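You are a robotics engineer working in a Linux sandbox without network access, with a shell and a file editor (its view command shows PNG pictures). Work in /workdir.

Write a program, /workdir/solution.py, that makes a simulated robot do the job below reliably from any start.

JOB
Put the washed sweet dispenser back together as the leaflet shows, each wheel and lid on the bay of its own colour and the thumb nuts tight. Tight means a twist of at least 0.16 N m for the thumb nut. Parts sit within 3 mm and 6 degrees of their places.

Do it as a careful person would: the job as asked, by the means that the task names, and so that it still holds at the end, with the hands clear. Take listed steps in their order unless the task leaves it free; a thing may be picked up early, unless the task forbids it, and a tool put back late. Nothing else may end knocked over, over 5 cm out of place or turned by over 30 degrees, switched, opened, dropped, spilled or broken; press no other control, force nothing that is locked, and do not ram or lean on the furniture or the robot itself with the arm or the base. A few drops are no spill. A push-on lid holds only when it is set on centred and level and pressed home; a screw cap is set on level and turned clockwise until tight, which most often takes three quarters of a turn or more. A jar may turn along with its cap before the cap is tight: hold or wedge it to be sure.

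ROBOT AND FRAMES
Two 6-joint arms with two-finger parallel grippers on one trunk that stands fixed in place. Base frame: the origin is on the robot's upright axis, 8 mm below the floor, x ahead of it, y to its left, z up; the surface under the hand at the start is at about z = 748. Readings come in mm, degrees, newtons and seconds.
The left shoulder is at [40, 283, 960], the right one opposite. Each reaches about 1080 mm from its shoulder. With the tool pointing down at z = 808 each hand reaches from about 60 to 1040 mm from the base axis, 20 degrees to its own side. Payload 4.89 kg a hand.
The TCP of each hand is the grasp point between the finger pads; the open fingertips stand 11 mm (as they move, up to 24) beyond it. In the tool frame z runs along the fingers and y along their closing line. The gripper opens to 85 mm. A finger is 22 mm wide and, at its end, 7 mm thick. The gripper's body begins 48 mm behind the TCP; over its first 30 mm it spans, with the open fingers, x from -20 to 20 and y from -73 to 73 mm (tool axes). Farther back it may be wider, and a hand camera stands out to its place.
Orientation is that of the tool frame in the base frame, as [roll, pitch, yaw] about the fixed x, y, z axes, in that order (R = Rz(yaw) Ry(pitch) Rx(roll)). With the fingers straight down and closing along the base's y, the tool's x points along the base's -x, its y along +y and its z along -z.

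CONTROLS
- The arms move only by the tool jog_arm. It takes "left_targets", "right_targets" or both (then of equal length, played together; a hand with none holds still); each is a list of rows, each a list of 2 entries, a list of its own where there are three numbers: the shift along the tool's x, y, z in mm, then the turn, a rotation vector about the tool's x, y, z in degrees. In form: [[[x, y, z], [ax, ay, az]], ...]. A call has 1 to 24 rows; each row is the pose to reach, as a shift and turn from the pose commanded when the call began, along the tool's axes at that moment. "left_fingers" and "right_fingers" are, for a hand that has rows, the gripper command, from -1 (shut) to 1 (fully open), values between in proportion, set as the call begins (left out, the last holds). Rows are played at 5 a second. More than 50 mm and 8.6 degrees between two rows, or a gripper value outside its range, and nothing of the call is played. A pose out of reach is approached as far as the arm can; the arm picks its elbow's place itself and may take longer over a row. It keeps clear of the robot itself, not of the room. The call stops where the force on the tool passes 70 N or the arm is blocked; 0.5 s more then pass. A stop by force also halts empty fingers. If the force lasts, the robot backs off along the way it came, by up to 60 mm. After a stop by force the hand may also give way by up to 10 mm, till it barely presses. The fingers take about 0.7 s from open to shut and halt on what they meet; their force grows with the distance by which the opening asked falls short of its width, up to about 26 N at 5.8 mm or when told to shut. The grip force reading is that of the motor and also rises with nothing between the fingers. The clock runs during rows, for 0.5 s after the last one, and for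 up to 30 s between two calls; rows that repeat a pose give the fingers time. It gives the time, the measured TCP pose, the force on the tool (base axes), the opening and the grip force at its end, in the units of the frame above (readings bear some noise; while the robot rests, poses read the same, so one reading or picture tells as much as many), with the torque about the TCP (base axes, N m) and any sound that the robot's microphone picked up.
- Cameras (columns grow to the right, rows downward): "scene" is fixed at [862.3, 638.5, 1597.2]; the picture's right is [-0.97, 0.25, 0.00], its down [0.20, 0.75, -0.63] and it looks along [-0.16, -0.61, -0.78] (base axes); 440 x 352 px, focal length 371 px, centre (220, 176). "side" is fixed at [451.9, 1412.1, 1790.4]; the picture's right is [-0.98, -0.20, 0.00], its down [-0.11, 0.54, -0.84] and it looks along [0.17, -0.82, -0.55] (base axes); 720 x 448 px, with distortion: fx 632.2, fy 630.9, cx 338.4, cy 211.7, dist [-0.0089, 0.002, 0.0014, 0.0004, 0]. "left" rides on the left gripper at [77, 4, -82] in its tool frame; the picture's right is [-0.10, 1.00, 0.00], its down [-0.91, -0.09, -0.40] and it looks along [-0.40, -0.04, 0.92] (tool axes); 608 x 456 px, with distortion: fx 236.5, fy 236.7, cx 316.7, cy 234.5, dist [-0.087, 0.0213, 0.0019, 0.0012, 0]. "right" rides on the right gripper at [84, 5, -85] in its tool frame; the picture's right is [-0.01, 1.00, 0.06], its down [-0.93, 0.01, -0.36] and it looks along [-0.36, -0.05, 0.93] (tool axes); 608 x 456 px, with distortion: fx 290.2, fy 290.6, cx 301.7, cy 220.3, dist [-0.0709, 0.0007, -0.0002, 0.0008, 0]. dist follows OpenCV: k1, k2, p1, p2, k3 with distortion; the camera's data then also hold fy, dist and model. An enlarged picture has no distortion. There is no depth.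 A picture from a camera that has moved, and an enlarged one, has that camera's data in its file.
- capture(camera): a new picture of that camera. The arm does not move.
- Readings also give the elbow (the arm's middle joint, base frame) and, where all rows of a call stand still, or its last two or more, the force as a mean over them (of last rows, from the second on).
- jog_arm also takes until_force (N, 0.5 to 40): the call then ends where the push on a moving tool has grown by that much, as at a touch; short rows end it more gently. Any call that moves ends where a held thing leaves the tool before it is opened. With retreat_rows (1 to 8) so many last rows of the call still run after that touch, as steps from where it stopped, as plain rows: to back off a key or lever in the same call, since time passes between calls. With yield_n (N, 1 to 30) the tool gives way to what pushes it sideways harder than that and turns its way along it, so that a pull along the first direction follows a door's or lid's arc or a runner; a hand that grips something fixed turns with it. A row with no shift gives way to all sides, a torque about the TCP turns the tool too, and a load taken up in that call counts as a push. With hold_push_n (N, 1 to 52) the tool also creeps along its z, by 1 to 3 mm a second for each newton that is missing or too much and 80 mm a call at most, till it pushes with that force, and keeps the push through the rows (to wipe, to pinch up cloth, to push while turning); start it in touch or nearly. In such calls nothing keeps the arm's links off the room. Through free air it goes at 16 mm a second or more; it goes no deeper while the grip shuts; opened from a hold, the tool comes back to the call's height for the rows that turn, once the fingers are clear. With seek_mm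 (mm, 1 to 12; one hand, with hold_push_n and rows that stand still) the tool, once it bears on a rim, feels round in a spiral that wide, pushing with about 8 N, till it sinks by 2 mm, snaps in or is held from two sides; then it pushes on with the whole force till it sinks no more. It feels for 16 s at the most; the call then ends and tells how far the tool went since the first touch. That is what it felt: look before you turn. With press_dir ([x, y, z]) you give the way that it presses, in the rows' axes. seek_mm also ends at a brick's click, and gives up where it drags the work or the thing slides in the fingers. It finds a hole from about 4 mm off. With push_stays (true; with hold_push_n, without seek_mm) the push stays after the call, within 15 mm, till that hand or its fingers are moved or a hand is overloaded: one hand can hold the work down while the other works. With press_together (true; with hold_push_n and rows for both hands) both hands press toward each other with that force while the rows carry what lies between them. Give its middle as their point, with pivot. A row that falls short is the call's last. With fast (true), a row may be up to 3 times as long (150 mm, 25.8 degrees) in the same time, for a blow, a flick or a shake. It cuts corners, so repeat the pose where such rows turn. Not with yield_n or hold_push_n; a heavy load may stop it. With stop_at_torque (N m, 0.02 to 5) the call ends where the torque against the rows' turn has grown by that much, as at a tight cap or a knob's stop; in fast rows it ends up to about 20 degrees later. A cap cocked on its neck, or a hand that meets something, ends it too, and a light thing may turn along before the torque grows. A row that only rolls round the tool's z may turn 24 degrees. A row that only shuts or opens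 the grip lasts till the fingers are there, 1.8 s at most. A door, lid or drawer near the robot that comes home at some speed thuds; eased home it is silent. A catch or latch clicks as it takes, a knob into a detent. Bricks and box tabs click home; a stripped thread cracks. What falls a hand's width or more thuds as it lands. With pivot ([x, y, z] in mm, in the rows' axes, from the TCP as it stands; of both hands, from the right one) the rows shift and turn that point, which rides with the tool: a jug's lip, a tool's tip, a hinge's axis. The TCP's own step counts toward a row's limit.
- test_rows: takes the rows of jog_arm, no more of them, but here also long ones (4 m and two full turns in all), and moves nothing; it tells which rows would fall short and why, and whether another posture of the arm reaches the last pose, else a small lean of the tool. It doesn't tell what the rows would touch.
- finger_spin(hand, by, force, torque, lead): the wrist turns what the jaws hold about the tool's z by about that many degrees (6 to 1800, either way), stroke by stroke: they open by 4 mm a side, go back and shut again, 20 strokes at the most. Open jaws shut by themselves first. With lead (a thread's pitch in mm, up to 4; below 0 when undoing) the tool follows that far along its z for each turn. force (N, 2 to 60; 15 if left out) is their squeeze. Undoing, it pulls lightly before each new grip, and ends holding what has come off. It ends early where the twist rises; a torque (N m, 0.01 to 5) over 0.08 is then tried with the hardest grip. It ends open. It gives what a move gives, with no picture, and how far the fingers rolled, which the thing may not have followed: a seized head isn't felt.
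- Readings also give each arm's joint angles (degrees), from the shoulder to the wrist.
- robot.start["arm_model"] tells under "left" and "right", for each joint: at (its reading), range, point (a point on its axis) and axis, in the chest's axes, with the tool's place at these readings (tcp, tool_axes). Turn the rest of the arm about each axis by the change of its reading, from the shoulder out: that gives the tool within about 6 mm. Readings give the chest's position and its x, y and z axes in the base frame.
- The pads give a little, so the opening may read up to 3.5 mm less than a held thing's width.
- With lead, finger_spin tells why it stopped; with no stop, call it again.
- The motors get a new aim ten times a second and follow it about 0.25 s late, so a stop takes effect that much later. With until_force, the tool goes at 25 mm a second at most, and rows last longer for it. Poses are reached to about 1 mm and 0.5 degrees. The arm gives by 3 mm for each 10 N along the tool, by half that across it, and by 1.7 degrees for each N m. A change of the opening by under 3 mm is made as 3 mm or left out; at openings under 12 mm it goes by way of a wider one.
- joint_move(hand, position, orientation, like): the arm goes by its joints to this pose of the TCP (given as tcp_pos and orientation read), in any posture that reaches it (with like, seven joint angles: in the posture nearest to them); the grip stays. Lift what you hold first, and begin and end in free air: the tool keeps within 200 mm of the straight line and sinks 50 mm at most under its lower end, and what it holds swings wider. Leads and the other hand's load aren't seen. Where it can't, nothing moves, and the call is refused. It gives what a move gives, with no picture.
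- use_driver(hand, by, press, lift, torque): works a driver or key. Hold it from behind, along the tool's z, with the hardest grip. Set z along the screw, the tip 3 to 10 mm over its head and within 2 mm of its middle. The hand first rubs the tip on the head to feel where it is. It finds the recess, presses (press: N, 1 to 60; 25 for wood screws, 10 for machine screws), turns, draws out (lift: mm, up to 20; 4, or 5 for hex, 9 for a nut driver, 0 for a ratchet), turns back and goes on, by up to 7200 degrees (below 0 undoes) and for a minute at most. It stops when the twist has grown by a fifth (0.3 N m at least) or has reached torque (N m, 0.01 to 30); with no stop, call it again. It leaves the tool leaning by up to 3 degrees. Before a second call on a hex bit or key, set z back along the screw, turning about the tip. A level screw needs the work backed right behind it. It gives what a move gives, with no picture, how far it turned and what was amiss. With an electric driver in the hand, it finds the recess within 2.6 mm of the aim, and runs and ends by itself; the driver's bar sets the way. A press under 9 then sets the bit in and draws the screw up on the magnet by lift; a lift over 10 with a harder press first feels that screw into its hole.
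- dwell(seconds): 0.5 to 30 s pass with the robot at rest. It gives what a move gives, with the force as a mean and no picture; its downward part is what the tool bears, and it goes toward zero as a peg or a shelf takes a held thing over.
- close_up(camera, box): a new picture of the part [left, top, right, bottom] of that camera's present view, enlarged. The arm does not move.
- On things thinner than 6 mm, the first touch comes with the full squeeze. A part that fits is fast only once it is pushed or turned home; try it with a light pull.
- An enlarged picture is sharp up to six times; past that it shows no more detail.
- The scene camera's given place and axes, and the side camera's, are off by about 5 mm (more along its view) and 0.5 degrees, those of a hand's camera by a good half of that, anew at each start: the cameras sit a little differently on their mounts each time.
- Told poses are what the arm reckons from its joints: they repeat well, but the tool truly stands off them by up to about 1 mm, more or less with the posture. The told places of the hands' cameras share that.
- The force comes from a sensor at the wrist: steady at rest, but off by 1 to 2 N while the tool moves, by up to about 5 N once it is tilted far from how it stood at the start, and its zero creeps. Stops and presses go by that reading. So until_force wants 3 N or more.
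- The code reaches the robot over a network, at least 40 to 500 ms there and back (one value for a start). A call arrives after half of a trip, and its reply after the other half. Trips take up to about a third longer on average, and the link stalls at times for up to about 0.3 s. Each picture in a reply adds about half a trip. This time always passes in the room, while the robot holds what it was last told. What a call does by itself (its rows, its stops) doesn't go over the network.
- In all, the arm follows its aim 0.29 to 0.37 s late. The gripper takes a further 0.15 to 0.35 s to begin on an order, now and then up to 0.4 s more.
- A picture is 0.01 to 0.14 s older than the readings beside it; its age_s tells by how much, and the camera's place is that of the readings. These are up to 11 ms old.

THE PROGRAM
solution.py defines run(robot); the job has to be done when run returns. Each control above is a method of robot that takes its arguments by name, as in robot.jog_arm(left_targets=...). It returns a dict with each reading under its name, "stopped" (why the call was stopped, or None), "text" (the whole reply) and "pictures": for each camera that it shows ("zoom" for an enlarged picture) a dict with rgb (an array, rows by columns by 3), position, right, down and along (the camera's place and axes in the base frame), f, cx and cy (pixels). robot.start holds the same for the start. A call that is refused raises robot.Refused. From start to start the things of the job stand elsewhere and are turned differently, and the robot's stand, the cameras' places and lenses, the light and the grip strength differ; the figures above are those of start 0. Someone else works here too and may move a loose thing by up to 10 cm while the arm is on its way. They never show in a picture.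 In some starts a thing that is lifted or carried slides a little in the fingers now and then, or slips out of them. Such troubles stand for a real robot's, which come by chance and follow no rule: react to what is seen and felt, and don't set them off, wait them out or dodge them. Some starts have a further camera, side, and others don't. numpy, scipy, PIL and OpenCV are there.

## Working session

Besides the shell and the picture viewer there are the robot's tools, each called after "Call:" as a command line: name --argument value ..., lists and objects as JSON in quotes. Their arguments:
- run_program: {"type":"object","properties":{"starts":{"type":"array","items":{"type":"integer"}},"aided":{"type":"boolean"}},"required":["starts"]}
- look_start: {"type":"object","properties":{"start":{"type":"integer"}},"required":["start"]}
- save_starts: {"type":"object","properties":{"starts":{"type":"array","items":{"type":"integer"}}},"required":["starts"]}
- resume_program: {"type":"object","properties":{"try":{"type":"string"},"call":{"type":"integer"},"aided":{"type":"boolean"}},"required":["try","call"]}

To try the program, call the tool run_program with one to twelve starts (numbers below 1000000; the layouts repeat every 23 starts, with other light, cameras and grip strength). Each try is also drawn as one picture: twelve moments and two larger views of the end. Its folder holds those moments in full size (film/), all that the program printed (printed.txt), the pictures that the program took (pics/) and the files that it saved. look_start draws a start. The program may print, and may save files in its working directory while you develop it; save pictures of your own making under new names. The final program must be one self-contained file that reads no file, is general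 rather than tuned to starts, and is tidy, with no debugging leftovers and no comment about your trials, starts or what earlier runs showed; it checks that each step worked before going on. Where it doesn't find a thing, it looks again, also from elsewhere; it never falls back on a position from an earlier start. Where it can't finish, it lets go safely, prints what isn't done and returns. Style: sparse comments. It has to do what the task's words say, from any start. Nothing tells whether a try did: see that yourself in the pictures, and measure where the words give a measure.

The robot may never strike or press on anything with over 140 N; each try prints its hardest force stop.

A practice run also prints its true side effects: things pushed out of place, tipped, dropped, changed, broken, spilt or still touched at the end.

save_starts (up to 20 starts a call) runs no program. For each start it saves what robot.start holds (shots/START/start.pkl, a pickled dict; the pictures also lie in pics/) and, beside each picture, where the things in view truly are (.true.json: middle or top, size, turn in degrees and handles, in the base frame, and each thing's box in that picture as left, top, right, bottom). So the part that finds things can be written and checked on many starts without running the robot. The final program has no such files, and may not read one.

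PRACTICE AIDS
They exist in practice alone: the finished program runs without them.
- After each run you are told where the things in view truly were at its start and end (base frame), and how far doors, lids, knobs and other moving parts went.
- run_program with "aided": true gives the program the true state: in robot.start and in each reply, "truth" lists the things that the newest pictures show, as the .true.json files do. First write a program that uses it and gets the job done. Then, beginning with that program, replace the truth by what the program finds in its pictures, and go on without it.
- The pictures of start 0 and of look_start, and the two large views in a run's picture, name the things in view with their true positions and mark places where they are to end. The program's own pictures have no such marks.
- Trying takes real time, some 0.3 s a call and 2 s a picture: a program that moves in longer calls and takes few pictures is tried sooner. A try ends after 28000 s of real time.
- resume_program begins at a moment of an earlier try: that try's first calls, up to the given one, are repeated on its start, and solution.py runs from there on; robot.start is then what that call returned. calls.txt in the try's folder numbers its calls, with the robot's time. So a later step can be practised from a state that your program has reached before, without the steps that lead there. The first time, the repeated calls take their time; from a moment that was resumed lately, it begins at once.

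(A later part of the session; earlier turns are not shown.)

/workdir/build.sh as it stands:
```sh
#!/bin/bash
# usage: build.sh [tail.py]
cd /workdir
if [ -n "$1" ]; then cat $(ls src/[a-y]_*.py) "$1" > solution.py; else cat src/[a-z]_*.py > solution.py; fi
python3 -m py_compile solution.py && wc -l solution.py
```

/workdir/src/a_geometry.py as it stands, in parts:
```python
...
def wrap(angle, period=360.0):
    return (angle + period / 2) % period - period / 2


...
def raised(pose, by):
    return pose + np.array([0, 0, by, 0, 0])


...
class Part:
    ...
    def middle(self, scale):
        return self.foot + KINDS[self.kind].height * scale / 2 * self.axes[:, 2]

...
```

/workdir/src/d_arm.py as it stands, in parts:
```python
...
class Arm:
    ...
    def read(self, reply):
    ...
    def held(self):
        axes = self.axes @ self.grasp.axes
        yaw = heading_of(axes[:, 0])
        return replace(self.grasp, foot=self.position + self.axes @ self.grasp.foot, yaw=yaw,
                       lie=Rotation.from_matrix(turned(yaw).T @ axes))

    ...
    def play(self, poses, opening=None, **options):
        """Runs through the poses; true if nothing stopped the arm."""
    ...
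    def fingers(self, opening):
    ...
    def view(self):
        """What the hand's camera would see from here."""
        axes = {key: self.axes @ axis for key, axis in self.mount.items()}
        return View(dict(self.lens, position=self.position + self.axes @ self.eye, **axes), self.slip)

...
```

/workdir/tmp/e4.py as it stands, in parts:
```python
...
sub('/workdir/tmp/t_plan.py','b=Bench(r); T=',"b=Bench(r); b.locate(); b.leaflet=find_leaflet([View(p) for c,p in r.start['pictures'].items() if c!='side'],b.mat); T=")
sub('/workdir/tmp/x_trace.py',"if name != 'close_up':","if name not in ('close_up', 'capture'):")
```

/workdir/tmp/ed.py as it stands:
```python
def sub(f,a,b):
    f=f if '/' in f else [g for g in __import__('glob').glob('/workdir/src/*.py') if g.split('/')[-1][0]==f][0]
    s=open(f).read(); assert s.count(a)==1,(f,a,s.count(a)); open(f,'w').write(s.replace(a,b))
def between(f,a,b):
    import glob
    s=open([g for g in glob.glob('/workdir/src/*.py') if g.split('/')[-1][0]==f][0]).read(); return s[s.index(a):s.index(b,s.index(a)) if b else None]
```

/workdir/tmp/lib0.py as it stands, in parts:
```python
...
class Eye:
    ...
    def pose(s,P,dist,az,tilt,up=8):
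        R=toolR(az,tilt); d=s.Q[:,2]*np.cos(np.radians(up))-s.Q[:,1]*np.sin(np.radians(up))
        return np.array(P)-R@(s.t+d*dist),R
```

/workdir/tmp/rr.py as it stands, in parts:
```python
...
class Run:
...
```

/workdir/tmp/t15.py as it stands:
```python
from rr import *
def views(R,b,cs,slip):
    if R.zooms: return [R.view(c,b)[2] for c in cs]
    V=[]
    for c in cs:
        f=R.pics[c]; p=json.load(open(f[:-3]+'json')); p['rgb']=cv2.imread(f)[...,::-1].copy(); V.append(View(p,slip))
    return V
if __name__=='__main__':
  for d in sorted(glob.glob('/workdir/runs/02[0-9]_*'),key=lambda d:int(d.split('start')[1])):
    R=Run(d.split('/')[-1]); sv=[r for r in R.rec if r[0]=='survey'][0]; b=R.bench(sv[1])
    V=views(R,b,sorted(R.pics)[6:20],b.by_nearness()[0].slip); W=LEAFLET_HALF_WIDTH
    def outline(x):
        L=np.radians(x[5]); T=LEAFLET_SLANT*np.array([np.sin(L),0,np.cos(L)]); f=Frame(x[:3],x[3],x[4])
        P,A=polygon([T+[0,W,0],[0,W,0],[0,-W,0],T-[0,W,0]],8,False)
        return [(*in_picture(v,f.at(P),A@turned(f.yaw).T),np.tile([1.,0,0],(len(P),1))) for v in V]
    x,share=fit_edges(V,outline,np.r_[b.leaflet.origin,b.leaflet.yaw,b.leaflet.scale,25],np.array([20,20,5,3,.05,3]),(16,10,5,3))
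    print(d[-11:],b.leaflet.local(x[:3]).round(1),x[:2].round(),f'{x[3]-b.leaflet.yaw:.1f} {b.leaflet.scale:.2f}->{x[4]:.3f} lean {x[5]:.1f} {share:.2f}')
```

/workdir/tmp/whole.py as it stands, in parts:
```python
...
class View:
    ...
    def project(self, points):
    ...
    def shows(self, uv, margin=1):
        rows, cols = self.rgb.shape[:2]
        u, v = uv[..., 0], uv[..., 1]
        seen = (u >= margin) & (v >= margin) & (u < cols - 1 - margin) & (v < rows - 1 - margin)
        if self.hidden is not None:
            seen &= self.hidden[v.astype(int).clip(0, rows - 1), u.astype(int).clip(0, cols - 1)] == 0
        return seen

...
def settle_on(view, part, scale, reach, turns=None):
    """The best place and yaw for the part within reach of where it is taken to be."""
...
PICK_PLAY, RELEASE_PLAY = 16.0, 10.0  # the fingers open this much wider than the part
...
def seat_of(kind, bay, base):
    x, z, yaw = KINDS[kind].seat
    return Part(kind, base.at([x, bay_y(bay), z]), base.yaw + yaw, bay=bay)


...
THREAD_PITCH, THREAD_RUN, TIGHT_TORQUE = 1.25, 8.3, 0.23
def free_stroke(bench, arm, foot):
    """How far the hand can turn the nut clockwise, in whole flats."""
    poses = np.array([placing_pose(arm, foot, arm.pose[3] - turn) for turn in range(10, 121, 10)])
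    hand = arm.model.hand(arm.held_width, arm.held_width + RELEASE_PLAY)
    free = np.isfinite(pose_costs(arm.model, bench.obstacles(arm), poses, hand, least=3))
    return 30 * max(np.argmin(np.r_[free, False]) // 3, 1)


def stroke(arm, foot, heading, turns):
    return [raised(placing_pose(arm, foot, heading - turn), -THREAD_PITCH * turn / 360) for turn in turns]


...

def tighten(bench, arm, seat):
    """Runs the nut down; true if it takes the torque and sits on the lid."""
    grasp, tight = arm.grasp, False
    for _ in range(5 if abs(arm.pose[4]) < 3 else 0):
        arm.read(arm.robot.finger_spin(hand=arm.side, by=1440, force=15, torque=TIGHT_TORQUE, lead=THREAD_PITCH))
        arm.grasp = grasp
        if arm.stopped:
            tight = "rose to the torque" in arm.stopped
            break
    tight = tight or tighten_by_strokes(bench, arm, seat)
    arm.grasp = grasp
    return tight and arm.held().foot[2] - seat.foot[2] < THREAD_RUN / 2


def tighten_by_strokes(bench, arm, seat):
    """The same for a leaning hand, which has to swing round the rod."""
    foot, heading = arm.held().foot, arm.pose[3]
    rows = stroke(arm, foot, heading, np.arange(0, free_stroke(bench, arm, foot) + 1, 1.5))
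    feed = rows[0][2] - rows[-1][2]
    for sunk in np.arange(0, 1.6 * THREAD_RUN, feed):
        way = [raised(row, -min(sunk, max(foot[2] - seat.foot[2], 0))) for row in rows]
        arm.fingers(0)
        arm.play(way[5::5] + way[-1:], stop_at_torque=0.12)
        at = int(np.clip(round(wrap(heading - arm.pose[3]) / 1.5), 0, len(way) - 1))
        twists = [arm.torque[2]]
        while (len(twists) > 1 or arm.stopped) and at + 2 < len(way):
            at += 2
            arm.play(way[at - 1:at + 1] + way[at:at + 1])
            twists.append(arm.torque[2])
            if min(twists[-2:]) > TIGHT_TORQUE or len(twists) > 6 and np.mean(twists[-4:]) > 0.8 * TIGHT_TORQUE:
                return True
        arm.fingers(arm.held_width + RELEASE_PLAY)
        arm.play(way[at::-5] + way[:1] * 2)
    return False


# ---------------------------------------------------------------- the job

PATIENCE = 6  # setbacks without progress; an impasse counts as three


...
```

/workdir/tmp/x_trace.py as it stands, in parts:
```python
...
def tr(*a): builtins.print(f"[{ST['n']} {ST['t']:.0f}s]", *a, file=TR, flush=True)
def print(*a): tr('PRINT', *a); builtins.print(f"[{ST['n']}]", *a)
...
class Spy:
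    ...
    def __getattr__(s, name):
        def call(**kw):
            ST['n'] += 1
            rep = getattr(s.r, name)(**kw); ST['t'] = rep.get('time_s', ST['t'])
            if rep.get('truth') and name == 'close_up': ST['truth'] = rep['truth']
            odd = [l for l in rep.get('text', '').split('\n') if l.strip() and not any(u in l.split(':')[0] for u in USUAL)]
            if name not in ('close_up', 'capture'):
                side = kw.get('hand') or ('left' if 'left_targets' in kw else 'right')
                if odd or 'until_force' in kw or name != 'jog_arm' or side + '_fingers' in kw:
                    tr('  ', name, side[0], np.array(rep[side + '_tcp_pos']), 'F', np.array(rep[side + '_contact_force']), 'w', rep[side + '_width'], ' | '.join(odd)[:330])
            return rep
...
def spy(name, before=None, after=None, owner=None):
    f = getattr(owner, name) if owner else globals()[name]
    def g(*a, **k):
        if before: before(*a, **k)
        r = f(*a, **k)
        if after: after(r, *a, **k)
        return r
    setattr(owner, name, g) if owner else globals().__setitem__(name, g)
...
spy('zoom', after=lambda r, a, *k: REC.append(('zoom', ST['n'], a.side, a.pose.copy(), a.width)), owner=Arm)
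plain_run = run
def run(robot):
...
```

Call:
run_program --starts '[138,139,140,141,142,145,152,155]'

```text
start 138: the program ran to its end; ended at 1982 s after 713 calls; force stops 0; side effects: none; picture: runs/029_start138/film.png
truly, at the start (base frame, mm): catch cup middle [637.0, -151.0, 766.0], turned 17.0 degrees; spout middle [918.0, -112.0, 765.0], turned 17.0 degrees; portion wheel middle [916.0, -313.0, 758.0], turned 168.0 degrees; hopper middle [976.0, -8.0, 793.0], turned -56.0 degrees; hopper lid middle [630.0, -1.0, 760.0], turned -58.0 degrees; catch cup middle [903.0, 249.0, 766.0], turned 23.0 degrees; spout middle [660.0, 170.0, 765.0], turned -165.0 degrees; portion wheel middle [847.0, 167.0, 758.0], turned -92.0 degrees; hopper middle [911.0, -189.0, 793.0], turned 139.0 degrees; hopper lid middle [779.0, -233.0, 760.0], turned -115.0 degrees; catch cup middle [651.0, 91.0, 766.0], turned 9.0 degrees; spout middle [637.0, -78.0, 765.0], turned -139.0 degrees; portion wheel middle [696.0, 296.0, 758.0], turned -34.0 degrees; hopper middle [1007.0, 203.0, 793.0], turned 78.0 degrees; hopper lid middle [679.0, -273.0, 760.0], turned 142.0 degrees; thumb nut middle [793.0, 292.0, 757.0], turned -29.0 degrees
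truly, at the end (base frame, mm): catch cup middle [774.0, 72.0, 775.0], turned 37.0 degrees; spout middle [759.0, -110.0, 817.0], turned -100.0 degrees; portion wheel middle [849.0, 58.0, 847.0], turned 141.0 degrees; hopper middle [848.0, 57.0, 902.0], turned -57.0 degrees; hopper lid middle [849.0, 58.0, 952.0], turned -59.0 degrees; catch cup middle [740.0, -106.0, 775.0], turned 6.0 degrees; spout middle [775.0, -21.0, 817.0], turned -100.0 degrees; portion wheel middle [833.0, -31.0, 847.0], turned -99.0 degrees; hopper middle [815.0, -120.0, 902.0], turned 137.0 degrees; hopper lid middle [832.0, -31.0, 952.0], turned -115.0 degrees; catch cup middle [756.0, -17.0, 775.0], turned 7.0 degrees; spout middle [792.0, 68.0, 817.0], turned -100.0 degrees; portion wheel middle [815.0, -120.0, 847.0], turned -101.0 degrees; hopper middle [831.0, -30.0, 902.0], turned 72.0 degrees; hopper lid middle [816.0, -120.0, 952.0], turned 142.0 degrees; thumb nut middle [848.0, 58.0, 973.0], turned -175.0 degrees
[60] Setback: the left arm was stopped: stopped in row 20 (left hand): the held thing left the tool; the commanded pose is now the measured one.
[109] Setback: the cup is not where it was.
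[713] The dispenser is assembled.
rods [[848.0, 58.0], [832.0, -31.0], [816.0, -120.0]] yaw -100 z [775, 818, 846, 901, 951, 972]

start 139: the program ran to its end; ended at 1470 s after 458 calls; force stops 0; side effects: none; picture: runs/029_start139/film.png
truly, at the start (base frame, mm): catch cup middle [653.0, -382.0, 761.0], turned -59.0 degrees; spout middle [999.0, -354.0, 760.0], turned 164.0 degrees; portion wheel middle [748.0, -364.0, 753.0], turned 112.0 degrees; hopper middle [899.0, -356.0, 787.0], turned 3.0 degrees; hopper lid middle [897.0, -257.0, 755.0], turned -163.0 degrees; catch cup middle [612.0, -117.0, 761.0], turned 4.0 degrees; spout middle [695.0, -72.0, 760.0], turned 169.0 degrees; portion wheel middle [962.0, -206.0, 753.0], turned 79.0 degrees; hopper middle [455.0, -352.0, 787.0], turned -28.0 degrees; hopper lid middle [415.0, -199.0, 755.0], turned 126.0 degrees; catch cup middle [750.0, -117.0, 761.0], turned -30.0 degrees; spout middle [560.0, -70.0, 760.0], turned 168.0 degrees; portion wheel middle [876.0, -142.0, 753.0], turned 71.0 degrees; hopper middle [1003.0, -99.0, 787.0], turned 61.0 degrees; hopper lid middle [504.0, -198.0, 755.0], turned 95.0 degrees; thumb nut middle [610.0, -36.0, 752.0], turned 4.0 degrees
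truly, at the end (base frame, mm): catch cup middle [775.0, -187.0, 769.0], turned -44.0 degrees; spout middle [602.0, -206.0, 810.0], turned -180.0 degrees; portion wheel middle [775.0, -261.0, 838.0], turned 60.0 degrees; hopper middle [775.0, -260.0, 891.0], turned 2.0 degrees; hopper lid middle [775.0, -261.0, 939.0], turned -163.0 degrees; catch cup middle [602.0, -188.0, 769.0], turned 5.0 degrees; spout middle [688.0, -206.0, 810.0], turned -180.0 degrees; portion wheel middle [689.0, -261.0, 838.0], turned 61.0 degrees; hopper middle [688.0, -260.0, 891.0], turned -27.0 degrees; hopper lid middle [689.0, -260.0, 939.0], turned 125.0 degrees; catch cup middle [688.0, -186.0, 769.0], turned -29.0 degrees; spout middle [775.0, -206.0, 810.0], turned -180.0 degrees; portion wheel middle [602.0, -261.0, 838.0], turned 61.0 degrees; hopper middle [602.0, -260.0, 891.0], turned 63.0 degrees; hopper lid middle [602.0, -260.0, 939.0], turned 95.0 degrees; thumb nut middle [602.0, -261.0, 959.0], turned -57.0 degrees
[71] Setback: the cup is not where it was.
[458] The dispenser is assembled.
rods [[775.0, -260.0], [688.0, -260.0], [602.0, -260.0]] yaw -180 z [769, 810, 837, 890, 938, 958]

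start 140: the program ran to its end; ended at 1501 s after 376 calls; force stops 0; side effects: none; picture: runs/029_start140/film.png
truly, at the start (base frame, mm): catch cup middle [386.0, -6.0, 760.0], turned 76.0 degrees; spout middle [744.0, 92.0, 758.0], turned -154.0 degrees; portion wheel middle [846.0, 106.0, 751.0], turned -167.0 degrees; hopper middle [828.0, -204.0, 787.0], turned 55.0 degrees; hopper lid middle [815.0, -82.0, 754.0], turned 128.0 degrees; catch cup middle [835.0, 24.0, 760.0], turned 176.0 degrees; spout middle [429.0, -235.0, 758.0], turned -13.0 degrees; portion wheel middle [403.0, -117.0, 751.0], turned -7.0 degrees; hopper middle [715.0, -248.0, 787.0], turned -69.0 degrees; hopper lid middle [928.0, -1.0, 754.0], turned -49.0 degrees; catch cup middle [650.0, 67.0, 760.0], turned 68.0 degrees; spout middle [352.0, -200.0, 758.0], turned 4.0 degrees; portion wheel middle [614.0, -239.0, 751.0], turned -125.0 degrees; hopper middle [972.0, -128.0, 787.0], turned 56.0 degrees; hopper lid middle [551.0, 63.0, 754.0], turned 14.0 degrees; thumb nut middle [763.0, 40.0, 750.0], turned 64.0 degrees
truly, at the end (base frame, mm): catch cup middle [517.0, -73.0, 768.0], turned 76.0 degrees; spout middle [520.0, -93.0, 811.0], turned -170.0 degrees; portion wheel middle [710.0, -118.0, 841.0], turned -170.0 degrees; hopper middle [711.0, -118.0, 896.0], turned 55.0 degrees; hopper lid middle [710.0, -118.0, 947.0], turned 127.0 degrees; catch cup middle [607.0, -58.0, 768.0], turned 177.0 degrees; spout middle [610.0, -77.0, 811.0], turned -170.0 degrees; portion wheel middle [621.0, -134.0, 841.0], turned -170.0 degrees; hopper middle [621.0, -134.0, 896.0], turned -69.0 degrees; hopper lid middle [621.0, -135.0, 947.0], turned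 -48.0 degrees; catch cup middle [696.0, -42.0, 768.0], turned 69.0 degrees; spout middle [700.0, -61.0, 811.0], turned -170.0 degrees; portion wheel middle [530.0, -149.0, 841.0], turned -49.0 degrees; hopper middle [530.0, -150.0, 896.0], turned 56.0 degrees; hopper lid middle [531.0, -150.0, 947.0], turned 15.0 degrees; thumb nut middle [620.0, -134.0, 968.0], turned -164.0 degrees
[376] The dispenser is assembled.
rods [[711.0, -118.0], [621.0, -134.0], [531.0, -150.0]] yaw -170 z [768, 811, 841, 896, 947, 968]

start 141: the program ran to its end; ended at 1407 s after 394 calls; force stops 0; side effects: none; picture: runs/029_start141/film.png
truly, at the start (base frame, mm): catch cup middle [445.0, -558.0, 752.0], turned -44.0 degrees; spout middle [590.0, -733.0, 751.0], turned 134.0 degrees; portion wheel middle [502.0, -656.0, 744.0], turned 132.0 degrees; hopper middle [804.0, -543.0, 778.0], turned 39.0 degrees; hopper lid middle [619.0, -199.0, 746.0], turned 123.0 degrees; catch cup middle [907.0, -395.0, 752.0], turned 102.0 degrees; spout middle [566.0, -341.0, 751.0], turned -121.0 degrees; portion wheel middle [550.0, -590.0, 744.0], turned -29.0 degrees; hopper middle [691.0, -600.0, 778.0], turned -107.0 degrees; hopper lid middle [598.0, -272.0, 746.0], turned -174.0 degrees; catch cup middle [702.0, -707.0, 752.0], turned 120.0 degrees; spout middle [511.0, -334.0, 751.0], turned -114.0 degrees; portion wheel middle [695.0, -115.0, 744.0], turned -135.0 degrees; hopper middle [956.0, -278.0, 778.0], turned -127.0 degrees; hopper lid middle [787.0, -145.0, 746.0], turned 129.0 degrees; thumb nut middle [882.0, -275.0, 743.0], turned 161.0 degrees
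truly, at the end (base frame, mm): catch cup middle [591.0, -457.0, 760.0], turned -44.0 degrees; spout middle [605.0, -469.0, 801.0], turned -131.0 degrees; portion wheel middle [760.0, -373.0, 830.0], turned -131.0 degrees; hopper middle [705.0, -439.0, 882.0], turned 38.0 degrees; hopper lid middle [761.0, -373.0, 930.0], turned 123.0 degrees; catch cup middle [648.0, -391.0, 760.0], turned 171.0 degrees; spout middle [720.0, -337.0, 801.0], turned -131.0 degrees; portion wheel middle [704.0, -438.0, 830.0], turned -11.0 degrees; hopper middle [647.0, -504.0, 882.0], turned -107.0 degrees; hopper lid middle [705.0, -439.0, 930.0], turned -175.0 degrees; catch cup middle [705.0, -324.0, 760.0], turned 117.0 degrees; spout middle [662.0, -403.0, 801.0], turned -131.0 degrees; portion wheel middle [648.0, -505.0, 830.0], turned -131.0 degrees; hopper middle [761.0, -373.0, 882.0], turned -128.0 degrees; hopper lid middle [648.0, -505.0, 930.0], turned 128.0 degrees; thumb nut middle [704.0, -439.0, 951.0], turned 136.0 degrees
[394] The dispenser is assembled.
rods [[761.0, -374.0], [704.0, -439.0], [648.0, -505.0]] yaw -131 z [759, 800, 828, 881, 929, 949]

start 142: the program ran to its end; ended at 1530 s after 491 calls; force stops 0; side effects: none; picture: runs/029_start142/film.png
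truly, at the start (base frame, mm): catch cup middle [750.0, -312.0, 764.0], turned 49.0 degrees; spout middle [723.0, 132.0, 763.0], turned -134.0 degrees; portion wheel middle [653.0, -192.0, 756.0], turned -24.0 degrees; hopper middle [1041.0, -23.0, 789.0], turned -125.0 degrees; hopper lid middle [621.0, -107.0, 758.0], turned 131.0 degrees; catch cup middle [894.0, 316.0, 764.0], turned -50.0 degrees; spout middle [706.0, 79.0, 763.0], turned -157.0 degrees; portion wheel middle [798.0, 211.0, 756.0], turned 172.0 degrees; hopper middle [823.0, -226.0, 789.0], turned -141.0 degrees; hopper lid middle [532.0, -129.0, 758.0], turned 127.0 degrees; catch cup middle [605.0, -16.0, 764.0], turned 107.0 degrees; spout middle [658.0, 44.0, 763.0], turned -141.0 degrees; portion wheel middle [881.0, 190.0, 756.0], turned 115.0 degrees; hopper middle [1010.0, 203.0, 789.0], turned -148.0 degrees; hopper lid middle [957.0, 117.0, 758.0], turned -116.0 degrees; thumb nut middle [584.0, -274.0, 755.0], turned -175.0 degrees
truly, at the end (base frame, mm): catch cup middle [775.0, -4.0, 772.0], turned 51.0 degrees; spout middle [752.0, -86.0, 811.0], turned -118.0 degrees; portion wheel middle [877.0, 37.0, 838.0], turned 2.0 degrees; hopper middle [877.0, 38.0, 889.0], turned -138.0 degrees; hopper lid middle [877.0, 37.0, 935.0], turned 133.0 degrees; catch cup middle [815.0, 71.0, 772.0], turned -79.0 degrees; spout middle [791.0, -11.0, 811.0], turned -118.0 degrees; portion wheel middle [838.0, -37.0, 838.0], turned -118.0 degrees; hopper middle [800.0, -111.0, 889.0], turned -138.0 degrees; hopper lid middle [838.0, -36.0, 935.0], turned 127.0 degrees; catch cup middle [737.0, -77.0, 772.0], turned 103.0 degrees; spout middle [829.0, 62.0, 811.0], turned -118.0 degrees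; portion wheel middle [800.0, -111.0, 838.0], turned 122.0 degrees; hopper middle [838.0, -37.0, 889.0], turned 156.0 degrees; hopper lid middle [799.0, -111.0, 935.0], turned -114.0 degrees; thumb nut middle [877.0, 38.0, 955.0], turned 82.0 degrees
[57] Setback: the cup is not where it was.
[491] The dispenser is assembled.
rods [[877.0, 38.0], [838.0, -36.0], [800.0, -111.0]] yaw -118 z [772, 812, 839, 889, 936, 955]

start 145: the program ran to its end; ended at 1253 s after 367 calls; force stops 0; side effects: none; picture: runs/029_start145/film.png
truly, at the start (base frame, mm): catch cup middle [697.0, -806.0, 752.0], turned -47.0 degrees; spout middle [556.0, -291.0, 750.0], turned -125.0 degrees; portion wheel middle [764.0, -553.0, 743.0], turned -65.0 degrees; hopper middle [852.0, -371.0, 779.0], turned 123.0 degrees; hopper lid middle [745.0, -268.0, 745.0], turned 174.0 degrees; catch cup middle [829.0, -169.0, 752.0], turned -87.0 degrees; spout middle [519.0, -362.0, 750.0], turned -112.0 degrees; portion wheel middle [614.0, -196.0, 743.0], turned -17.0 degrees; hopper middle [619.0, -654.0, 779.0], turned -154.0 degrees; hopper lid middle [424.0, -534.0, 745.0], turned 168.0 degrees; catch cup middle [471.0, -651.0, 752.0], turned 129.0 degrees; spout middle [479.0, -412.0, 750.0], turned -93.0 degrees; portion wheel middle [757.0, -108.0, 743.0], turned 99.0 degrees; hopper middle [889.0, -285.0, 779.0], turned 126.0 degrees; hopper lid middle [528.0, -702.0, 745.0], turned -134.0 degrees; thumb nut middle [660.0, -114.0, 742.0], turned 73.0 degrees
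truly, at the end (base frame, mm): catch cup middle [582.0, -515.0, 760.0], turned -45.0 degrees; spout middle [656.0, -347.0, 803.0], turned -108.0 degrees; portion wheel middle [712.0, -365.0, 833.0], turned 133.0 degrees; hopper middle [684.0, -452.0, 889.0], turned 125.0 degrees; hopper lid middle [711.0, -365.0, 939.0], turned 176.0 degrees; catch cup middle [609.0, -429.0, 760.0], turned -74.0 degrees; spout middle [601.0, -521.0, 803.0], turned -108.0 degrees; portion wheel middle [684.0, -452.0, 833.0], turned 13.0 degrees; hopper middle [712.0, -365.0, 889.0], turned -154.0 degrees; hopper lid middle [684.0, -452.0, 939.0], turned 170.0 degrees; catch cup middle [638.0, -342.0, 760.0], turned 134.0 degrees; spout middle [629.0, -434.0, 803.0], turned -108.0 degrees; portion wheel middle [657.0, -538.0, 833.0], turned 132.0 degrees; hopper middle [656.0, -539.0, 889.0], turned 129.0 degrees; hopper lid middle [656.0, -539.0, 939.0], turned -131.0 degrees; thumb nut middle [712.0, -364.0, 961.0], turned -163.0 degrees
[367] The dispenser is assembled.
rods [[711.0, -365.0], [684.0, -452.0], [656.0, -539.0]] yaw -108 z [760, 803, 833, 888, 939, 960]

start 152: the program ran to its end; ended at 1672 s after 523 calls; force stops 0; side effects: none; picture: runs/029_start152/film.png
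truly, at the start (base frame, mm): catch cup middle [591.0, -297.0, 765.0], turned 79.0 degrees; spout middle [951.0, 56.0, 763.0], turned 26.0 degrees; portion wheel middle [800.0, 303.0, 756.0], turned -179.0 degrees; hopper middle [937.0, -49.0, 792.0], turned 171.0 degrees; hopper lid middle [842.0, 222.0, 759.0], turned -179.0 degrees; catch cup middle [664.0, 111.0, 765.0], turned -141.0 degrees; spout middle [634.0, 20.0, 763.0], turned -84.0 degrees; portion wheel middle [698.0, 266.0, 756.0], turned -178.0 degrees; hopper middle [915.0, -199.0, 792.0], turned 76.0 degrees; hopper lid middle [784.0, -195.0, 759.0], turned 115.0 degrees; catch cup middle [679.0, -303.0, 765.0], turned -98.0 degrees; spout middle [637.0, -38.0, 763.0], turned -93.0 degrees; portion wheel middle [682.0, -227.0, 756.0], turned -162.0 degrees; hopper middle [909.0, 295.0, 792.0], turned 127.0 degrees; hopper lid middle [805.0, -288.0, 759.0], turned 170.0 degrees; thumb nut middle [640.0, 190.0, 755.0], turned 95.0 degrees
truly, at the end (base frame, mm): catch cup middle [765.0, 113.0, 773.0], turned 42.0 degrees; spout middle [768.0, -71.0, 816.0], turned -95.0 degrees; portion wheel middle [842.0, 105.0, 846.0], turned 146.0 degrees; hopper middle [834.0, 15.0, 902.0], turned 177.0 degrees; hopper lid middle [842.0, 106.0, 953.0], turned 176.0 degrees; catch cup middle [757.0, 21.0, 773.0], turned -146.0 degrees; spout middle [784.0, 111.0, 816.0], turned -95.0 degrees; portion wheel middle [834.0, 15.0, 846.0], turned 144.0 degrees; hopper middle [825.0, -77.0, 902.0], turned 91.0 degrees; hopper lid middle [834.0, 14.0, 953.0], turned 120.0 degrees; catch cup middle [749.0, -69.0, 773.0], turned -74.0 degrees; spout middle [776.0, 20.0, 816.0], turned -95.0 degrees; portion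 wheel middle [826.0, -76.0, 846.0], turned 139.0 degrees; hopper middle [842.0, 106.0, 902.0], turned 128.0 degrees; hopper lid middle [826.0, -76.0, 953.0], turned 160.0 degrees; thumb nut middle [826.0, -77.0, 974.0], turned -45.0 degrees
[53] Setback: the cup is not where it was.
[523] Not done: nut of the green bay.
rods [[842.0, 106.0], [834.0, 15.0], [826.0, -76.0]] yaw -95 z [775, 818, 847, 902, 953, 974]

start 155: the program ran to its end; ended at 1787 s after 571 calls; force stops 0; side effects: none; picture: runs/029_start155/film.png
truly, at the start (base frame, mm): catch cup middle [501.0, -339.0, 763.0], turned 1.0 degrees; spout middle [405.0, -44.0, 762.0], turned 117.0 degrees; portion wheel middle [566.0, -200.0, 755.0], turned 136.0 degrees; hopper middle [855.0, 0.0, 789.0], turned 172.0 degrees; hopper lid middle [852.0, 209.0, 758.0], turned -177.0 degrees; catch cup middle [782.0, 327.0, 763.0], turned 107.0 degrees; spout middle [533.0, 160.0, 762.0], turned -126.0 degrees; portion wheel middle [775.0, 176.0, 755.0], turned -59.0 degrees; hopper middle [455.0, -198.0, 789.0], turned -159.0 degrees; hopper lid middle [342.0, -102.0, 758.0], turned 112.0 degrees; catch cup middle [257.0, 9.0, 763.0], turned -21.0 degrees; spout middle [473.0, 97.0, 762.0], turned -142.0 degrees; portion wheel middle [601.0, 196.0, 755.0], turned 136.0 degrees; hopper middle [1016.0, 56.0, 789.0], turned -75.0 degrees; hopper lid middle [457.0, -78.0, 758.0], turned 128.0 degrees; thumb nut middle [670.0, 304.0, 754.0], turned 59.0 degrees
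truly, at the end (base frame, mm): catch cup middle [593.0, 73.0, 771.0], turned 0.0 degrees; spout middle [604.0, 58.0, 812.0], turned -141.0 degrees; portion wheel middle [706.0, 69.0, 840.0], turned -140.0 degrees; hopper middle [572.0, -40.0, 893.0], turned 171.0 degrees; hopper lid middle [706.0, 70.0, 941.0], turned -178.0 degrees; catch cup middle [526.0, 18.0, 771.0], turned 76.0 degrees; spout middle [672.0, 113.0, 812.0], turned -141.0 degrees; portion wheel middle [639.0, 16.0, 840.0], turned -21.0 degrees; hopper middle [639.0, 16.0, 893.0], turned -155.0 degrees; hopper lid middle [638.0, 16.0, 941.0], turned 111.0 degrees; catch cup middle [659.0, 126.0, 771.0], turned -62.0 degrees; spout middle [538.0, 4.0, 812.0], turned -141.0 degrees; portion wheel middle [572.0, -39.0, 840.0], turned 100.0 degrees; hopper middle [706.0, 69.0, 893.0], turned -94.0 degrees; hopper lid middle [572.0, -39.0, 941.0], turned 126.0 degrees; thumb nut middle [572.0, -39.0, 961.0], turned 53.0 degrees
[109] Setback: the left arm was stopped: stopped in row 4 (left hand): the held thing left the tool; the commanded pose is now the measured one.
[154] Setback: a part has left the fingers.
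[276] Setback: a part has left the fingers.
[482] Setback: a part has left the fingers.
[571] The dispenser is assembled.
rods [[706.0, 70.0], [639.0, 15.0], [572.0, -39.0]] yaw -141 z [770, 811, 839, 891, 939, 959]
```

```bash
cd /workdir; cp solution.py tmp/sol_029.py; grep -l leant runs/029_*/trace.txt; grep -A24 "MOVE nut.*(2, " runs/029_start152/trace.txt | cut -c1-210 | head -32
```

```text
[346 869s] MOVE nut None [640.4 189.5 747.4] -> (2, [826.0, -76.0, 965.0]) right grip [  0.    0.   26.6 150.    0. ] cost 6
[349 885s]    jog_arm r [607.8 101.6 915.5] F [-0.6 -0.6  0.3] w 47.5 
[350 887s]    jog_arm r [640.3 189.4 874. ] F [ 0.1 -0.4  0.4] w 47.5 
[352 891s]    jog_arm r [640.3 189.3 801.1] F [-0.4 -0.2  0.6] w 47.5 
[353 891s]   seen nut 0.87 [-0.7  0.2  0. ] 
[354 894s]    jog_arm r [640.4 190.4 773.8] F [0.  0.5 0.4] w 47.5 
[355 896s]    jog_arm r [640.4 190.4 773.9] F [0.  0.4 0.7] w 30.1 
[359 904s]   in hand nut 0.74 [-0.2  0.   0.7] [ 0.  -0.1  0. ] 
[363 910s]    jog_arm r [ 826.1  -76.6 1001.8] F [0.8 0.5 0.9] w 30.1 stopped in row 4 (right hand): the force on the tool changed by as much as was asked; the commanded pose now lies on the row's line, as far 
[365 918s]    jog_arm r [ 826.   -76.7 1001.3] F [-0.1  0.  -1.8] w 30.1 stopped in row 6 (right hand): the force on the tool changed by as much as was asked; the commanded pose now lies on the row's line, as f
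[366 920s]    jog_arm r [ 826.1  -76.7 1001.4] F [-0.2  0.   0.2] w 40.0 
[367 924s]   down nut [-0.1 -0.2  9.1]
[368 993s]    finger_spin r [826.8 -76.5 998.7] F [-0.1 -0.5  0.1] w 48.1 fingers rolled: 1030.0 | strokes: 7
[369 1059s]    finger_spin r [826.3 -76.6 996.9] F [ 0.3 -0.4  0.4] w 47.5 fingers rolled: 900.0 | strokes: 6
[370 1097s]    finger_spin r [826.2 -76.7 997. ] F [ 0.2 -0.4 -0.5] w 47.2 fingers rolled: 239.0 | strokes: 4 | stopped: the twist at the wrist rose to the torque asked for
[371 1099s]    jog_arm r [826.1 -76.6 996.9] F [ 0.6 -0.5 -0.5] w 40.3 
[372 1100s] MOVE nut None [ 622.3 -211.2  747.4] -> (0, [842.0, 106.0, 965.0]) left grip [  0.    0.   26.6 180.    0. ] cost 6
[375 1113s]    jog_arm l [ 586.7 -110.8  920.2] F [0.1 0.8 0.5] w 47.2 
[376 1115s]    jog_arm l [ 622.8 -211.2  873.9] F [-0.3  0.8 -0.1] w 47.2 
[378 1120s]    jog_arm l [ 622.2 -211.1  800.7] F [-0.3 -0.4  0.2] w 47.2 
[379 1120s]   seen nut 0.81 [-0.1 -0.   0. ] 
[380 1123s]    jog_arm l [ 622.4 -211.5  774.1] F [ 0.3 -0.5 -0.1] w 47.2 
[381 1125s]    jog_arm l [ 622.4 -211.4  774.2] F [ 0.4 -0.4  0.1] w 32.4 
[385 1133s]   in hand nut 0.75 [0.3 0.  0.2] [0. 0. 0.] 
[389 1140s]    jog_arm l [ 841.4  105.9 1002.4] F [-0.1 -0.1  0. ] w 32.0 stopped in row 4 (left hand): the force on the tool changed by as much as was asked; the commanded pose now lies on the row's line, as f
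```

```bash
cd /workdir/tmp && cat > e16.py <<'EOF'
from ed import *
sub('j',between('j',"def tighten(",None),'''def tighten(bench, arm, seat):
    """Runs the nut down; true if it takes the torque, and only after most of its thread."""
    grasp, sunk, tight = arm.grasp, 0.0, False
    for _ in range(5 if abs(arm.pose[4]) < 3 else 0):
        reply = arm.robot.finger_spin(hand=arm.side, by=1440, force=15, torque=TIGHT_TORQUE, lead=THREAD_PITCH)
        arm.read(reply)
        arm.grasp, sunk = grasp, sunk + THREAD_PITCH * reply.get("fingers rolled", 0) / 360
        if arm.stopped:
            tight = "rose to the torque" in arm.stopped
            break
    if not tight:
        tight, farther = tighten_by_strokes(bench, arm, seat)
        arm.grasp, sunk = grasp, sunk + farther
    return tight and sunk > THREAD_RUN / 2


def tighten_by_strokes(bench, arm, seat):
    """For a leaning hand, which has to swing round the rod. Gives whether the nut is tight, and how far it went."""
    def twist():
        return arm.torque[2] + np.cross(arm.position - foot, arm.force)[2] / 1000

    foot, heading, idle = arm.held().foot, arm.pose[3], []
    rows = stroke(arm, foot, heading, np.arange(0, free_stroke(bench, arm, foot) + 1, 1.5))
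    feed = rows[0][2] - rows[-1][2]
    for sunk in np.arange(0, 1.6 * THREAD_RUN, feed):
        way = [raised(row, -min(sunk, max(foot[2] - seat.foot[2], 0))) for row in rows]
        idle.append(twist())
        arm.fingers(0)
        arm.play(way[5::5] + way[-1:], stop_at_torque=0.12)
        at = int(np.clip(round(wrap(heading - arm.pose[3]) / 1.5), 0, len(way) - 1))
        twists = [twist() - np.median(idle)]
        while (len(twists) > 1 or arm.stopped) and at + 2 < len(way):
            at += 2
            arm.play(way[at - 1:at + 1] + way[at:at + 1])
            twists.append(twist() - np.median(idle))
            if min(twists[-2:]) > TIGHT_TORQUE or len(twists) > 6 and np.mean(twists[-4:]) > 0.85 * TIGHT_TORQUE:
                return True, sunk
        arm.fingers(arm.held_width + RELEASE_PLAY)
        arm.play(way[at::-5] + way[:1] * 2)
    return False, sunk


''')
sub('/workdir/tmp/x_trace.py',"""                if odd or 'until_force'""","""                if ST.get('strokes'): tr('   TW', side[0], round(rep[side + '_orientation'][2]), rep[side + '_wrist_torque'][2], np.array(rep[side + '_contact_force']), rep[side + '_width'], ' | '.join(odd)[:60])
                elif odd or 'until_force'""")
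sub('/workdir/tmp/x_trace.py',"plain_run = run","spy('tighten_by_strokes', lambda *a: ST.update(strokes=1), lambda r, *a: (ST.update(strokes=0), tr('STROKES', r)))\nplain_run = run")
EOF
python3 e16.py; cat > t24.py <<'EOF'
from t15 import *
T=[]
for f in glob.glob('/workdir/runs/02[4569]*/trace.txt'):
    t=0
    for l in open(f):
        if 'MOVE' in l: t=0
        if m:=re.search(r'rolled: ([\d.]+)',l):
            t+=float(m[1])
            if 'stopped' in l: T.append(int(t))
print(sorted(T)[:8],sorted(T)[-5:],len(T))
for name,bay in (('029_start152',2),('026_start132',1),('026_start125',2)):
    R=Run(name); L=open(R.dir+'/trace.txt').read(); M=re.findall(r'\[(\d+) \d+s\] MOVE (\w+) .*?-> (\S+)',L); out=[]
    for c,k,to in M:
        if k in('wheel','hopper','lid'):
            z=[x for x in sorted(R.zooms) if x>int(c)][2]; b,a,v=R.view(z); s=seat_of('wheel',bay,a.base)
            if v.shows(v.project(s.middle(b.scale))): p=settle_on(v,s,b.scale,1.5,[-8,-4,0,4,8]); out.append(f'{c}{k[0]}{to}:{p.yaw-s.yaw:.0f}({p.score:.2f})')
            else: out.append(f'{c}{k[0]}{to}')
    print(name,*out)
EOF
python3 t24.py 2>&1 | tail -5; grep -A14 "MOVE wheel green" ../runs/029_start152/trace.txt | cut -c1-150
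```

```text
[1662, 1664, 1674, 1675, 1676, 1681, 1681, 1690] [2381, 2392, 2409, 2481, 2601] 62
029_start152 192w(1, 210w(2,:-7(0.10) 228w(0,:-3(0.51) 246h(0, 264h(2,:-3(0.62) 280h(1,:-7(0.35) 297l(2,:-5(0.47) 313l(0, 329l(1,
026_start132 147w(2, 163w(1,:-6(0.05) 180w(0, 198h(2,:0(0.76) 215h(1,:-0(0.67) 231h(0, 246l(0, 280l(0, 296l(1,:6(0.50) 313l(2,:6(0.29)
026_start125 149w(0,:0(-0.03) 169w(2,:9(0.06) 189w(1, 225w(1, 244h(1, 261h(2,:3(0.60) 278h(0, 294l(2,:3(0.50) 311l(0, 328l(1,
[210 506s] MOVE wheel green [ 681.2 -227.6  747.4] -> (2, [826.0, -76.0, 836.0]) right grip [-5.  -4.2 22.6 40.  54. ] cost 13
[211 513s]    jog_arm r [ 732.7  -91.8 1036.6] F [ 1.4  1.4 -0.5] w 79.2 
[212 519s]    jog_arm r [ 645.3 -231.9  950.6] F [-2.  -0.2 -0.6] w 79.2 
[213 522s]    jog_arm r [ 683.8 -233.   869.6] F [-2.3 -0.7  0.7] w 79.2 
[215 527s]    jog_arm r [ 684.9 -233.6  797.8] F [-2.8 -0.2  0.4] w 79.2 
[216 527s]   seen wheel 0.92 [ 0.7 -0.1  0. ] 
[217 529s]    jog_arm r [ 685.3 -233.7  770.4] F [-2.2 -0.6  1.2] w 79.2 
[218 532s]    jog_arm r [ 685.4 -233.8  770.6] F [-2.  -0.4  1.3] w 61.2 
[222 540s]   in hand wheel 0.58 [-1.   0.  -0.4] [-0.  -0.1  0. ] 
[226 552s]    jog_arm r [824.1 -81.8 861.1] F [-4.2  0.3  4. ] w 60.5 stopped in row 17 (right hand): the force on the tool changed by as much as was 
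[226 552s]   down wheel [0.6 0.4 1. ]
[227 554s]    jog_arm r [824.1 -81.7 861.2] F [-4.7  0.2  3.1] w 71.6 
[228 557s] MOVE wheel red [799.9 303.1 747.4] -> (0, [842.0, 106.0, 836.0]) right grip [ -5.    4.2  22.6 320.   54. ] cost 13
[229 573s]    jog_arm r [673.4  11.4 933.3] F [ 1.6 -0.6 -1.7] w 78.5 
[230 579s]    jog_arm r [669.1 154.8 878.5] F [-0.3  1.  -0.2] w 78.5 
```

```bash
cd /workdir; ./build.sh tmp/x_trace.py
```

```text
1996 solution.py
```

Call:
run_program --starts '[161,175,169,174]'

```text
start 161: the program ran to its end; ended at 1597 s after 611 calls; force stops 0; side effects: none; picture: runs/030_start161/film.png
truly, at the start (base frame, mm): catch cup middle [637.0, -151.0, 766.0], turned 17.0 degrees; spout middle [918.0, -112.0, 765.0], turned 17.0 degrees; portion wheel middle [916.0, -313.0, 758.0], turned 168.0 degrees; hopper middle [976.0, -8.0, 793.0], turned -56.0 degrees; hopper lid middle [630.0, -1.0, 760.0], turned -58.0 degrees; catch cup middle [903.0, 249.0, 766.0], turned 23.0 degrees; spout middle [660.0, 170.0, 765.0], turned -165.0 degrees; portion wheel middle [847.0, 167.0, 758.0], turned -92.0 degrees; hopper middle [911.0, -189.0, 793.0], turned 139.0 degrees; hopper lid middle [779.0, -233.0, 760.0], turned -115.0 degrees; catch cup middle [651.0, 91.0, 766.0], turned 9.0 degrees; spout middle [637.0, -78.0, 765.0], turned -139.0 degrees; portion wheel middle [696.0, 296.0, 758.0], turned -34.0 degrees; hopper middle [1007.0, 203.0, 793.0], turned 78.0 degrees; hopper lid middle [679.0, -273.0, 760.0], turned 142.0 degrees; thumb nut middle [793.0, 292.0, 757.0], turned -29.0 degrees
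truly, at the end (base frame, mm): catch cup middle [756.0, -17.0, 775.0], turned 37.0 degrees; spout middle [792.0, 68.0, 817.0], turned -101.0 degrees; portion wheel middle [849.0, 58.0, 847.0], turned 140.0 degrees; hopper middle [848.0, 57.0, 902.0], turned -57.0 degrees; hopper lid middle [849.0, 58.0, 952.0], turned -59.0 degrees; catch cup middle [740.0, -105.0, 775.0], turned 22.0 degrees; spout middle [776.0, -20.0, 817.0], turned -101.0 degrees; portion wheel middle [833.0, -31.0, 847.0], turned -100.0 degrees; hopper middle [815.0, -120.0, 902.0], turned 138.0 degrees; hopper lid middle [832.0, -31.0, 952.0], turned -115.0 degrees; catch cup middle [772.0, 72.0, 775.0], turned 9.0 degrees; spout middle [759.0, -109.0, 817.0], turned -101.0 degrees; portion wheel middle [815.0, -120.0, 847.0], turned -101.0 degrees; hopper middle [831.0, -31.0, 902.0], turned 68.0 degrees; hopper lid middle [816.0, -120.0, 952.0], turned 142.0 degrees; thumb nut middle [849.0, 58.0, 973.0], turned -151.0 degrees
[611] The dispenser is assembled.
rods [[847.0, 58.0], [831.0, -31.0], [814.0, -119.0]] yaw -101 z [776, 818, 847, 901, 951, 972]

start 175: the program ran to its end; ended at 1773 s after 603 calls; force stops 0; side effects: none; picture: runs/030_start175/film.png
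truly, at the start (base frame, mm): catch cup middle [591.0, -297.0, 765.0], turned 79.0 degrees; spout middle [951.0, 56.0, 763.0], turned 26.0 degrees; portion wheel middle [800.0, 303.0, 756.0], turned -179.0 degrees; hopper middle [937.0, -49.0, 792.0], turned 171.0 degrees; hopper lid middle [842.0, 223.0, 759.0], turned -179.0 degrees; catch cup middle [664.0, 111.0, 765.0], turned -141.0 degrees; spout middle [634.0, 20.0, 763.0], turned -84.0 degrees; portion wheel middle [698.0, 267.0, 756.0], turned -178.0 degrees; hopper middle [915.0, -199.0, 792.0], turned 76.0 degrees; hopper lid middle [784.0, -195.0, 759.0], turned 115.0 degrees; catch cup middle [679.0, -303.0, 765.0], turned -98.0 degrees; spout middle [637.0, -38.0, 763.0], turned -93.0 degrees; portion wheel middle [682.0, -227.0, 756.0], turned -162.0 degrees; hopper middle [909.0, 295.0, 792.0], turned 127.0 degrees; hopper lid middle [806.0, -288.0, 759.0], turned 170.0 degrees; thumb nut middle [640.0, 190.0, 755.0], turned 95.0 degrees
truly, at the end (base frame, mm): catch cup middle [757.0, 23.0, 773.0], turned 73.0 degrees; spout middle [784.0, 113.0, 816.0], turned -95.0 degrees; portion wheel middle [842.0, 108.0, 846.0], turned 145.0 degrees; hopper middle [835.0, 15.0, 902.0], turned 169.0 degrees; hopper lid middle [841.0, 107.0, 953.0], turned 172.0 degrees; catch cup middle [765.0, 114.0, 773.0], turned -146.0 degrees; spout middle [768.0, -70.0, 816.0], turned -95.0 degrees; portion wheel middle [834.0, 16.0, 846.0], turned 141.0 degrees; hopper middle [827.0, -75.0, 902.0], turned 71.0 degrees; hopper lid middle [834.0, 16.0, 953.0], turned 111.0 degrees; catch cup middle [748.0, -68.0, 773.0], turned -68.0 degrees; spout middle [776.0, 21.0, 816.0], turned -95.0 degrees; portion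 wheel middle [827.0, -76.0, 846.0], turned 144.0 degrees; hopper middle [842.0, 107.0, 902.0], turned 122.0 degrees; hopper lid middle [826.0, -75.0, 953.0], turned 164.0 degrees; thumb nut middle [826.0, -76.0, 974.0], turned -94.0 degrees
[327] Setback: a part has left the fingers.
[603] The dispenser is assembled.
rods [[842.0, 107.0], [834.0, 16.0], [827.0, -75.0]] yaw -95 z [774, 817, 846, 902, 953, 974]

start 169: the program ran to its end; ended at 2803 s after 1122 calls; force stops 0; side effects: none; picture: runs/030_start169/film.png
truly, at the start (base frame, mm): catch cup middle [635.0, -180.0, 753.0], turned 172.0 degrees; spout middle [690.0, -70.0, 752.0], turned 148.0 degrees; portion wheel middle [777.0, 119.0, 746.0], turned 163.0 degrees; hopper middle [977.0, -28.0, 778.0], turned -152.0 degrees; hopper lid middle [880.0, -228.0, 748.0], turned 102.0 degrees; catch cup middle [643.0, 2.0, 753.0], turned 73.0 degrees; spout middle [884.0, -361.0, 752.0], turned -95.0 degrees; portion wheel middle [601.0, -357.0, 746.0], turned -134.0 degrees; hopper middle [901.0, -152.0, 778.0], turned 144.0 degrees; hopper lid middle [579.0, -262.0, 748.0], turned 153.0 degrees; catch cup middle [695.0, -341.0, 753.0], turned -104.0 degrees; spout middle [895.0, 146.0, 752.0], turned 160.0 degrees; portion wheel middle [659.0, 75.0, 746.0], turned -36.0 degrees; hopper middle [954.0, 92.0, 778.0], turned -143.0 degrees; hopper lid middle [982.0, 158.0, 748.0], turned 157.0 degrees; thumb nut middle [678.0, 232.0, 745.0], turned -122.0 degrees
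truly, at the end (base frame, mm): catch cup middle [753.0, -31.0, 761.0], turned 161.0 degrees; spout middle [690.0, -70.0, 752.0], turned 148.0 degrees; portion wheel middle [777.0, 119.0, 746.0], turned 163.0 degrees; hopper middle [977.0, -28.0, 778.0], turned -152.0 degrees; hopper lid middle [880.0, -228.0, 748.0], turned 102.0 degrees; catch cup middle [763.0, -74.0, 761.0], turned 94.0 degrees; spout middle [884.0, -361.0, 752.0], turned -95.0 degrees; portion wheel middle [601.0, -357.0, 746.0], turned -134.0 degrees; hopper middle [901.0, -152.0, 778.0], turned 144.0 degrees; hopper lid middle [579.0, -262.0, 748.0], turned 153.0 degrees; catch cup middle [794.0, 2.0, 761.0], turned -97.0 degrees; spout middle [895.0, 146.0, 752.0], turned 160.0 degrees; portion wheel middle [659.0, 75.0, 746.0], turned -36.0 degrees; hopper middle [954.0, 92.0, 778.0], turned -143.0 degrees; hopper lid middle [982.0, 158.0, 748.0], turned 157.0 degrees; thumb nut middle [678.0, 232.0, 745.0], turned -122.0 degrees
[60] Setback: the right arm was stopped: stopped in row 10 (right hand): the held thing left the tool; the commanded pose is now the measured one.
[244] Setback: the cup did not go into its place.
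[446] Setback: the cup did not go into its place.
[636] Setback: the cup did not go into its place.
[802] Setback: the cup is not where it was.
[977] Setback: a cup was not found.
[1120] Setback: a cup was not found.
[1122] Not done: cup of the green bay, spout of the red bay, spout of the yellow bay, spout of the green bay, wheel of the red bay, wheel of the yellow bay, wheel of the green bay, hopper of the red bay, hopper of the yellow bay, hopper of the green bay, lid of the red bay, lid of the yellow bay, lid of the green bay, nut of the red bay, nut of the yellow bay, nut of the green bay.
rods [[859.0, -23.0], [828.0, -99.0], [798.0, -175.0]] yaw -112 z [760, 798, 824, 874, 919, 938]

start 174: the program ran to its end; ended at 1316 s after 399 calls; force stops 0; side effects: none; picture: runs/030_start174/film.png
truly, at the start (base frame, mm): catch cup middle [622.0, -285.0, 759.0], turned 64.0 degrees; spout middle [439.0, -195.0, 758.0], turned -27.0 degrees; portion wheel middle [506.0, -203.0, 751.0], turned 107.0 degrees; hopper middle [1018.0, 102.0, 784.0], turned 178.0 degrees; hopper lid middle [530.0, -309.0, 753.0], turned 6.0 degrees; catch cup middle [759.0, -234.0, 759.0], turned 117.0 degrees; spout middle [707.0, 47.0, 758.0], turned -154.0 degrees; portion wheel middle [961.0, -167.0, 751.0], turned 29.0 degrees; hopper middle [545.0, -31.0, 784.0], turned 71.0 degrees; hopper lid middle [864.0, -269.0, 753.0], turned 117.0 degrees; catch cup middle [759.0, 17.0, 759.0], turned -96.0 degrees; spout middle [664.0, -20.0, 758.0], turned -166.0 degrees; portion wheel middle [458.0, -19.0, 751.0], turned 169.0 degrees; hopper middle [1076.0, -320.0, 784.0], turned -154.0 degrees; hopper lid middle [912.0, -72.0, 753.0], turned -164.0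 degrees; thumb nut middle [864.0, 75.0, 750.0], turned -33.0 degrees
truly, at the end (base frame, mm): catch cup middle [716.0, -90.0, 767.0], turned 53.0 degrees; spout middle [636.0, -123.0, 806.0], turned -169.0 degrees; portion wheel middle [812.0, -145.0, 834.0], turned -50.0 degrees; hopper middle [730.0, -160.0, 885.0], turned 159.0 degrees; hopper lid middle [812.0, -145.0, 932.0], turned 6.0 degrees; catch cup middle [633.0, -105.0, 767.0], turned -47.0 degrees; spout middle [802.0, -92.0, 806.0], turned -169.0 degrees; portion wheel middle [729.0, -160.0, 834.0], turned 71.0 degrees; hopper middle [812.0, -145.0, 885.0], turned 71.0 degrees; hopper lid middle [730.0, -160.0, 932.0], turned 97.0 degrees; catch cup middle [798.0, -74.0, 767.0], turned -96.0 degrees; spout middle [720.0, -107.0, 806.0], turned -169.0 degrees; portion wheel middle [646.0, -176.0, 834.0], turned -170.0 degrees; hopper middle [646.0, -175.0, 885.0], turned -150.0 degrees; hopper lid middle [647.0, -175.0, 932.0], turned -167.0 degrees; thumb nut middle [646.0, -175.0, 952.0], turned -79.0 degrees
[399] The dispenser is assembled.
rods [[812.0, -144.0], [729.0, -160.0], [646.0, -176.0]] yaw -169 z [766, 806, 833, 884, 931, 951]
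```

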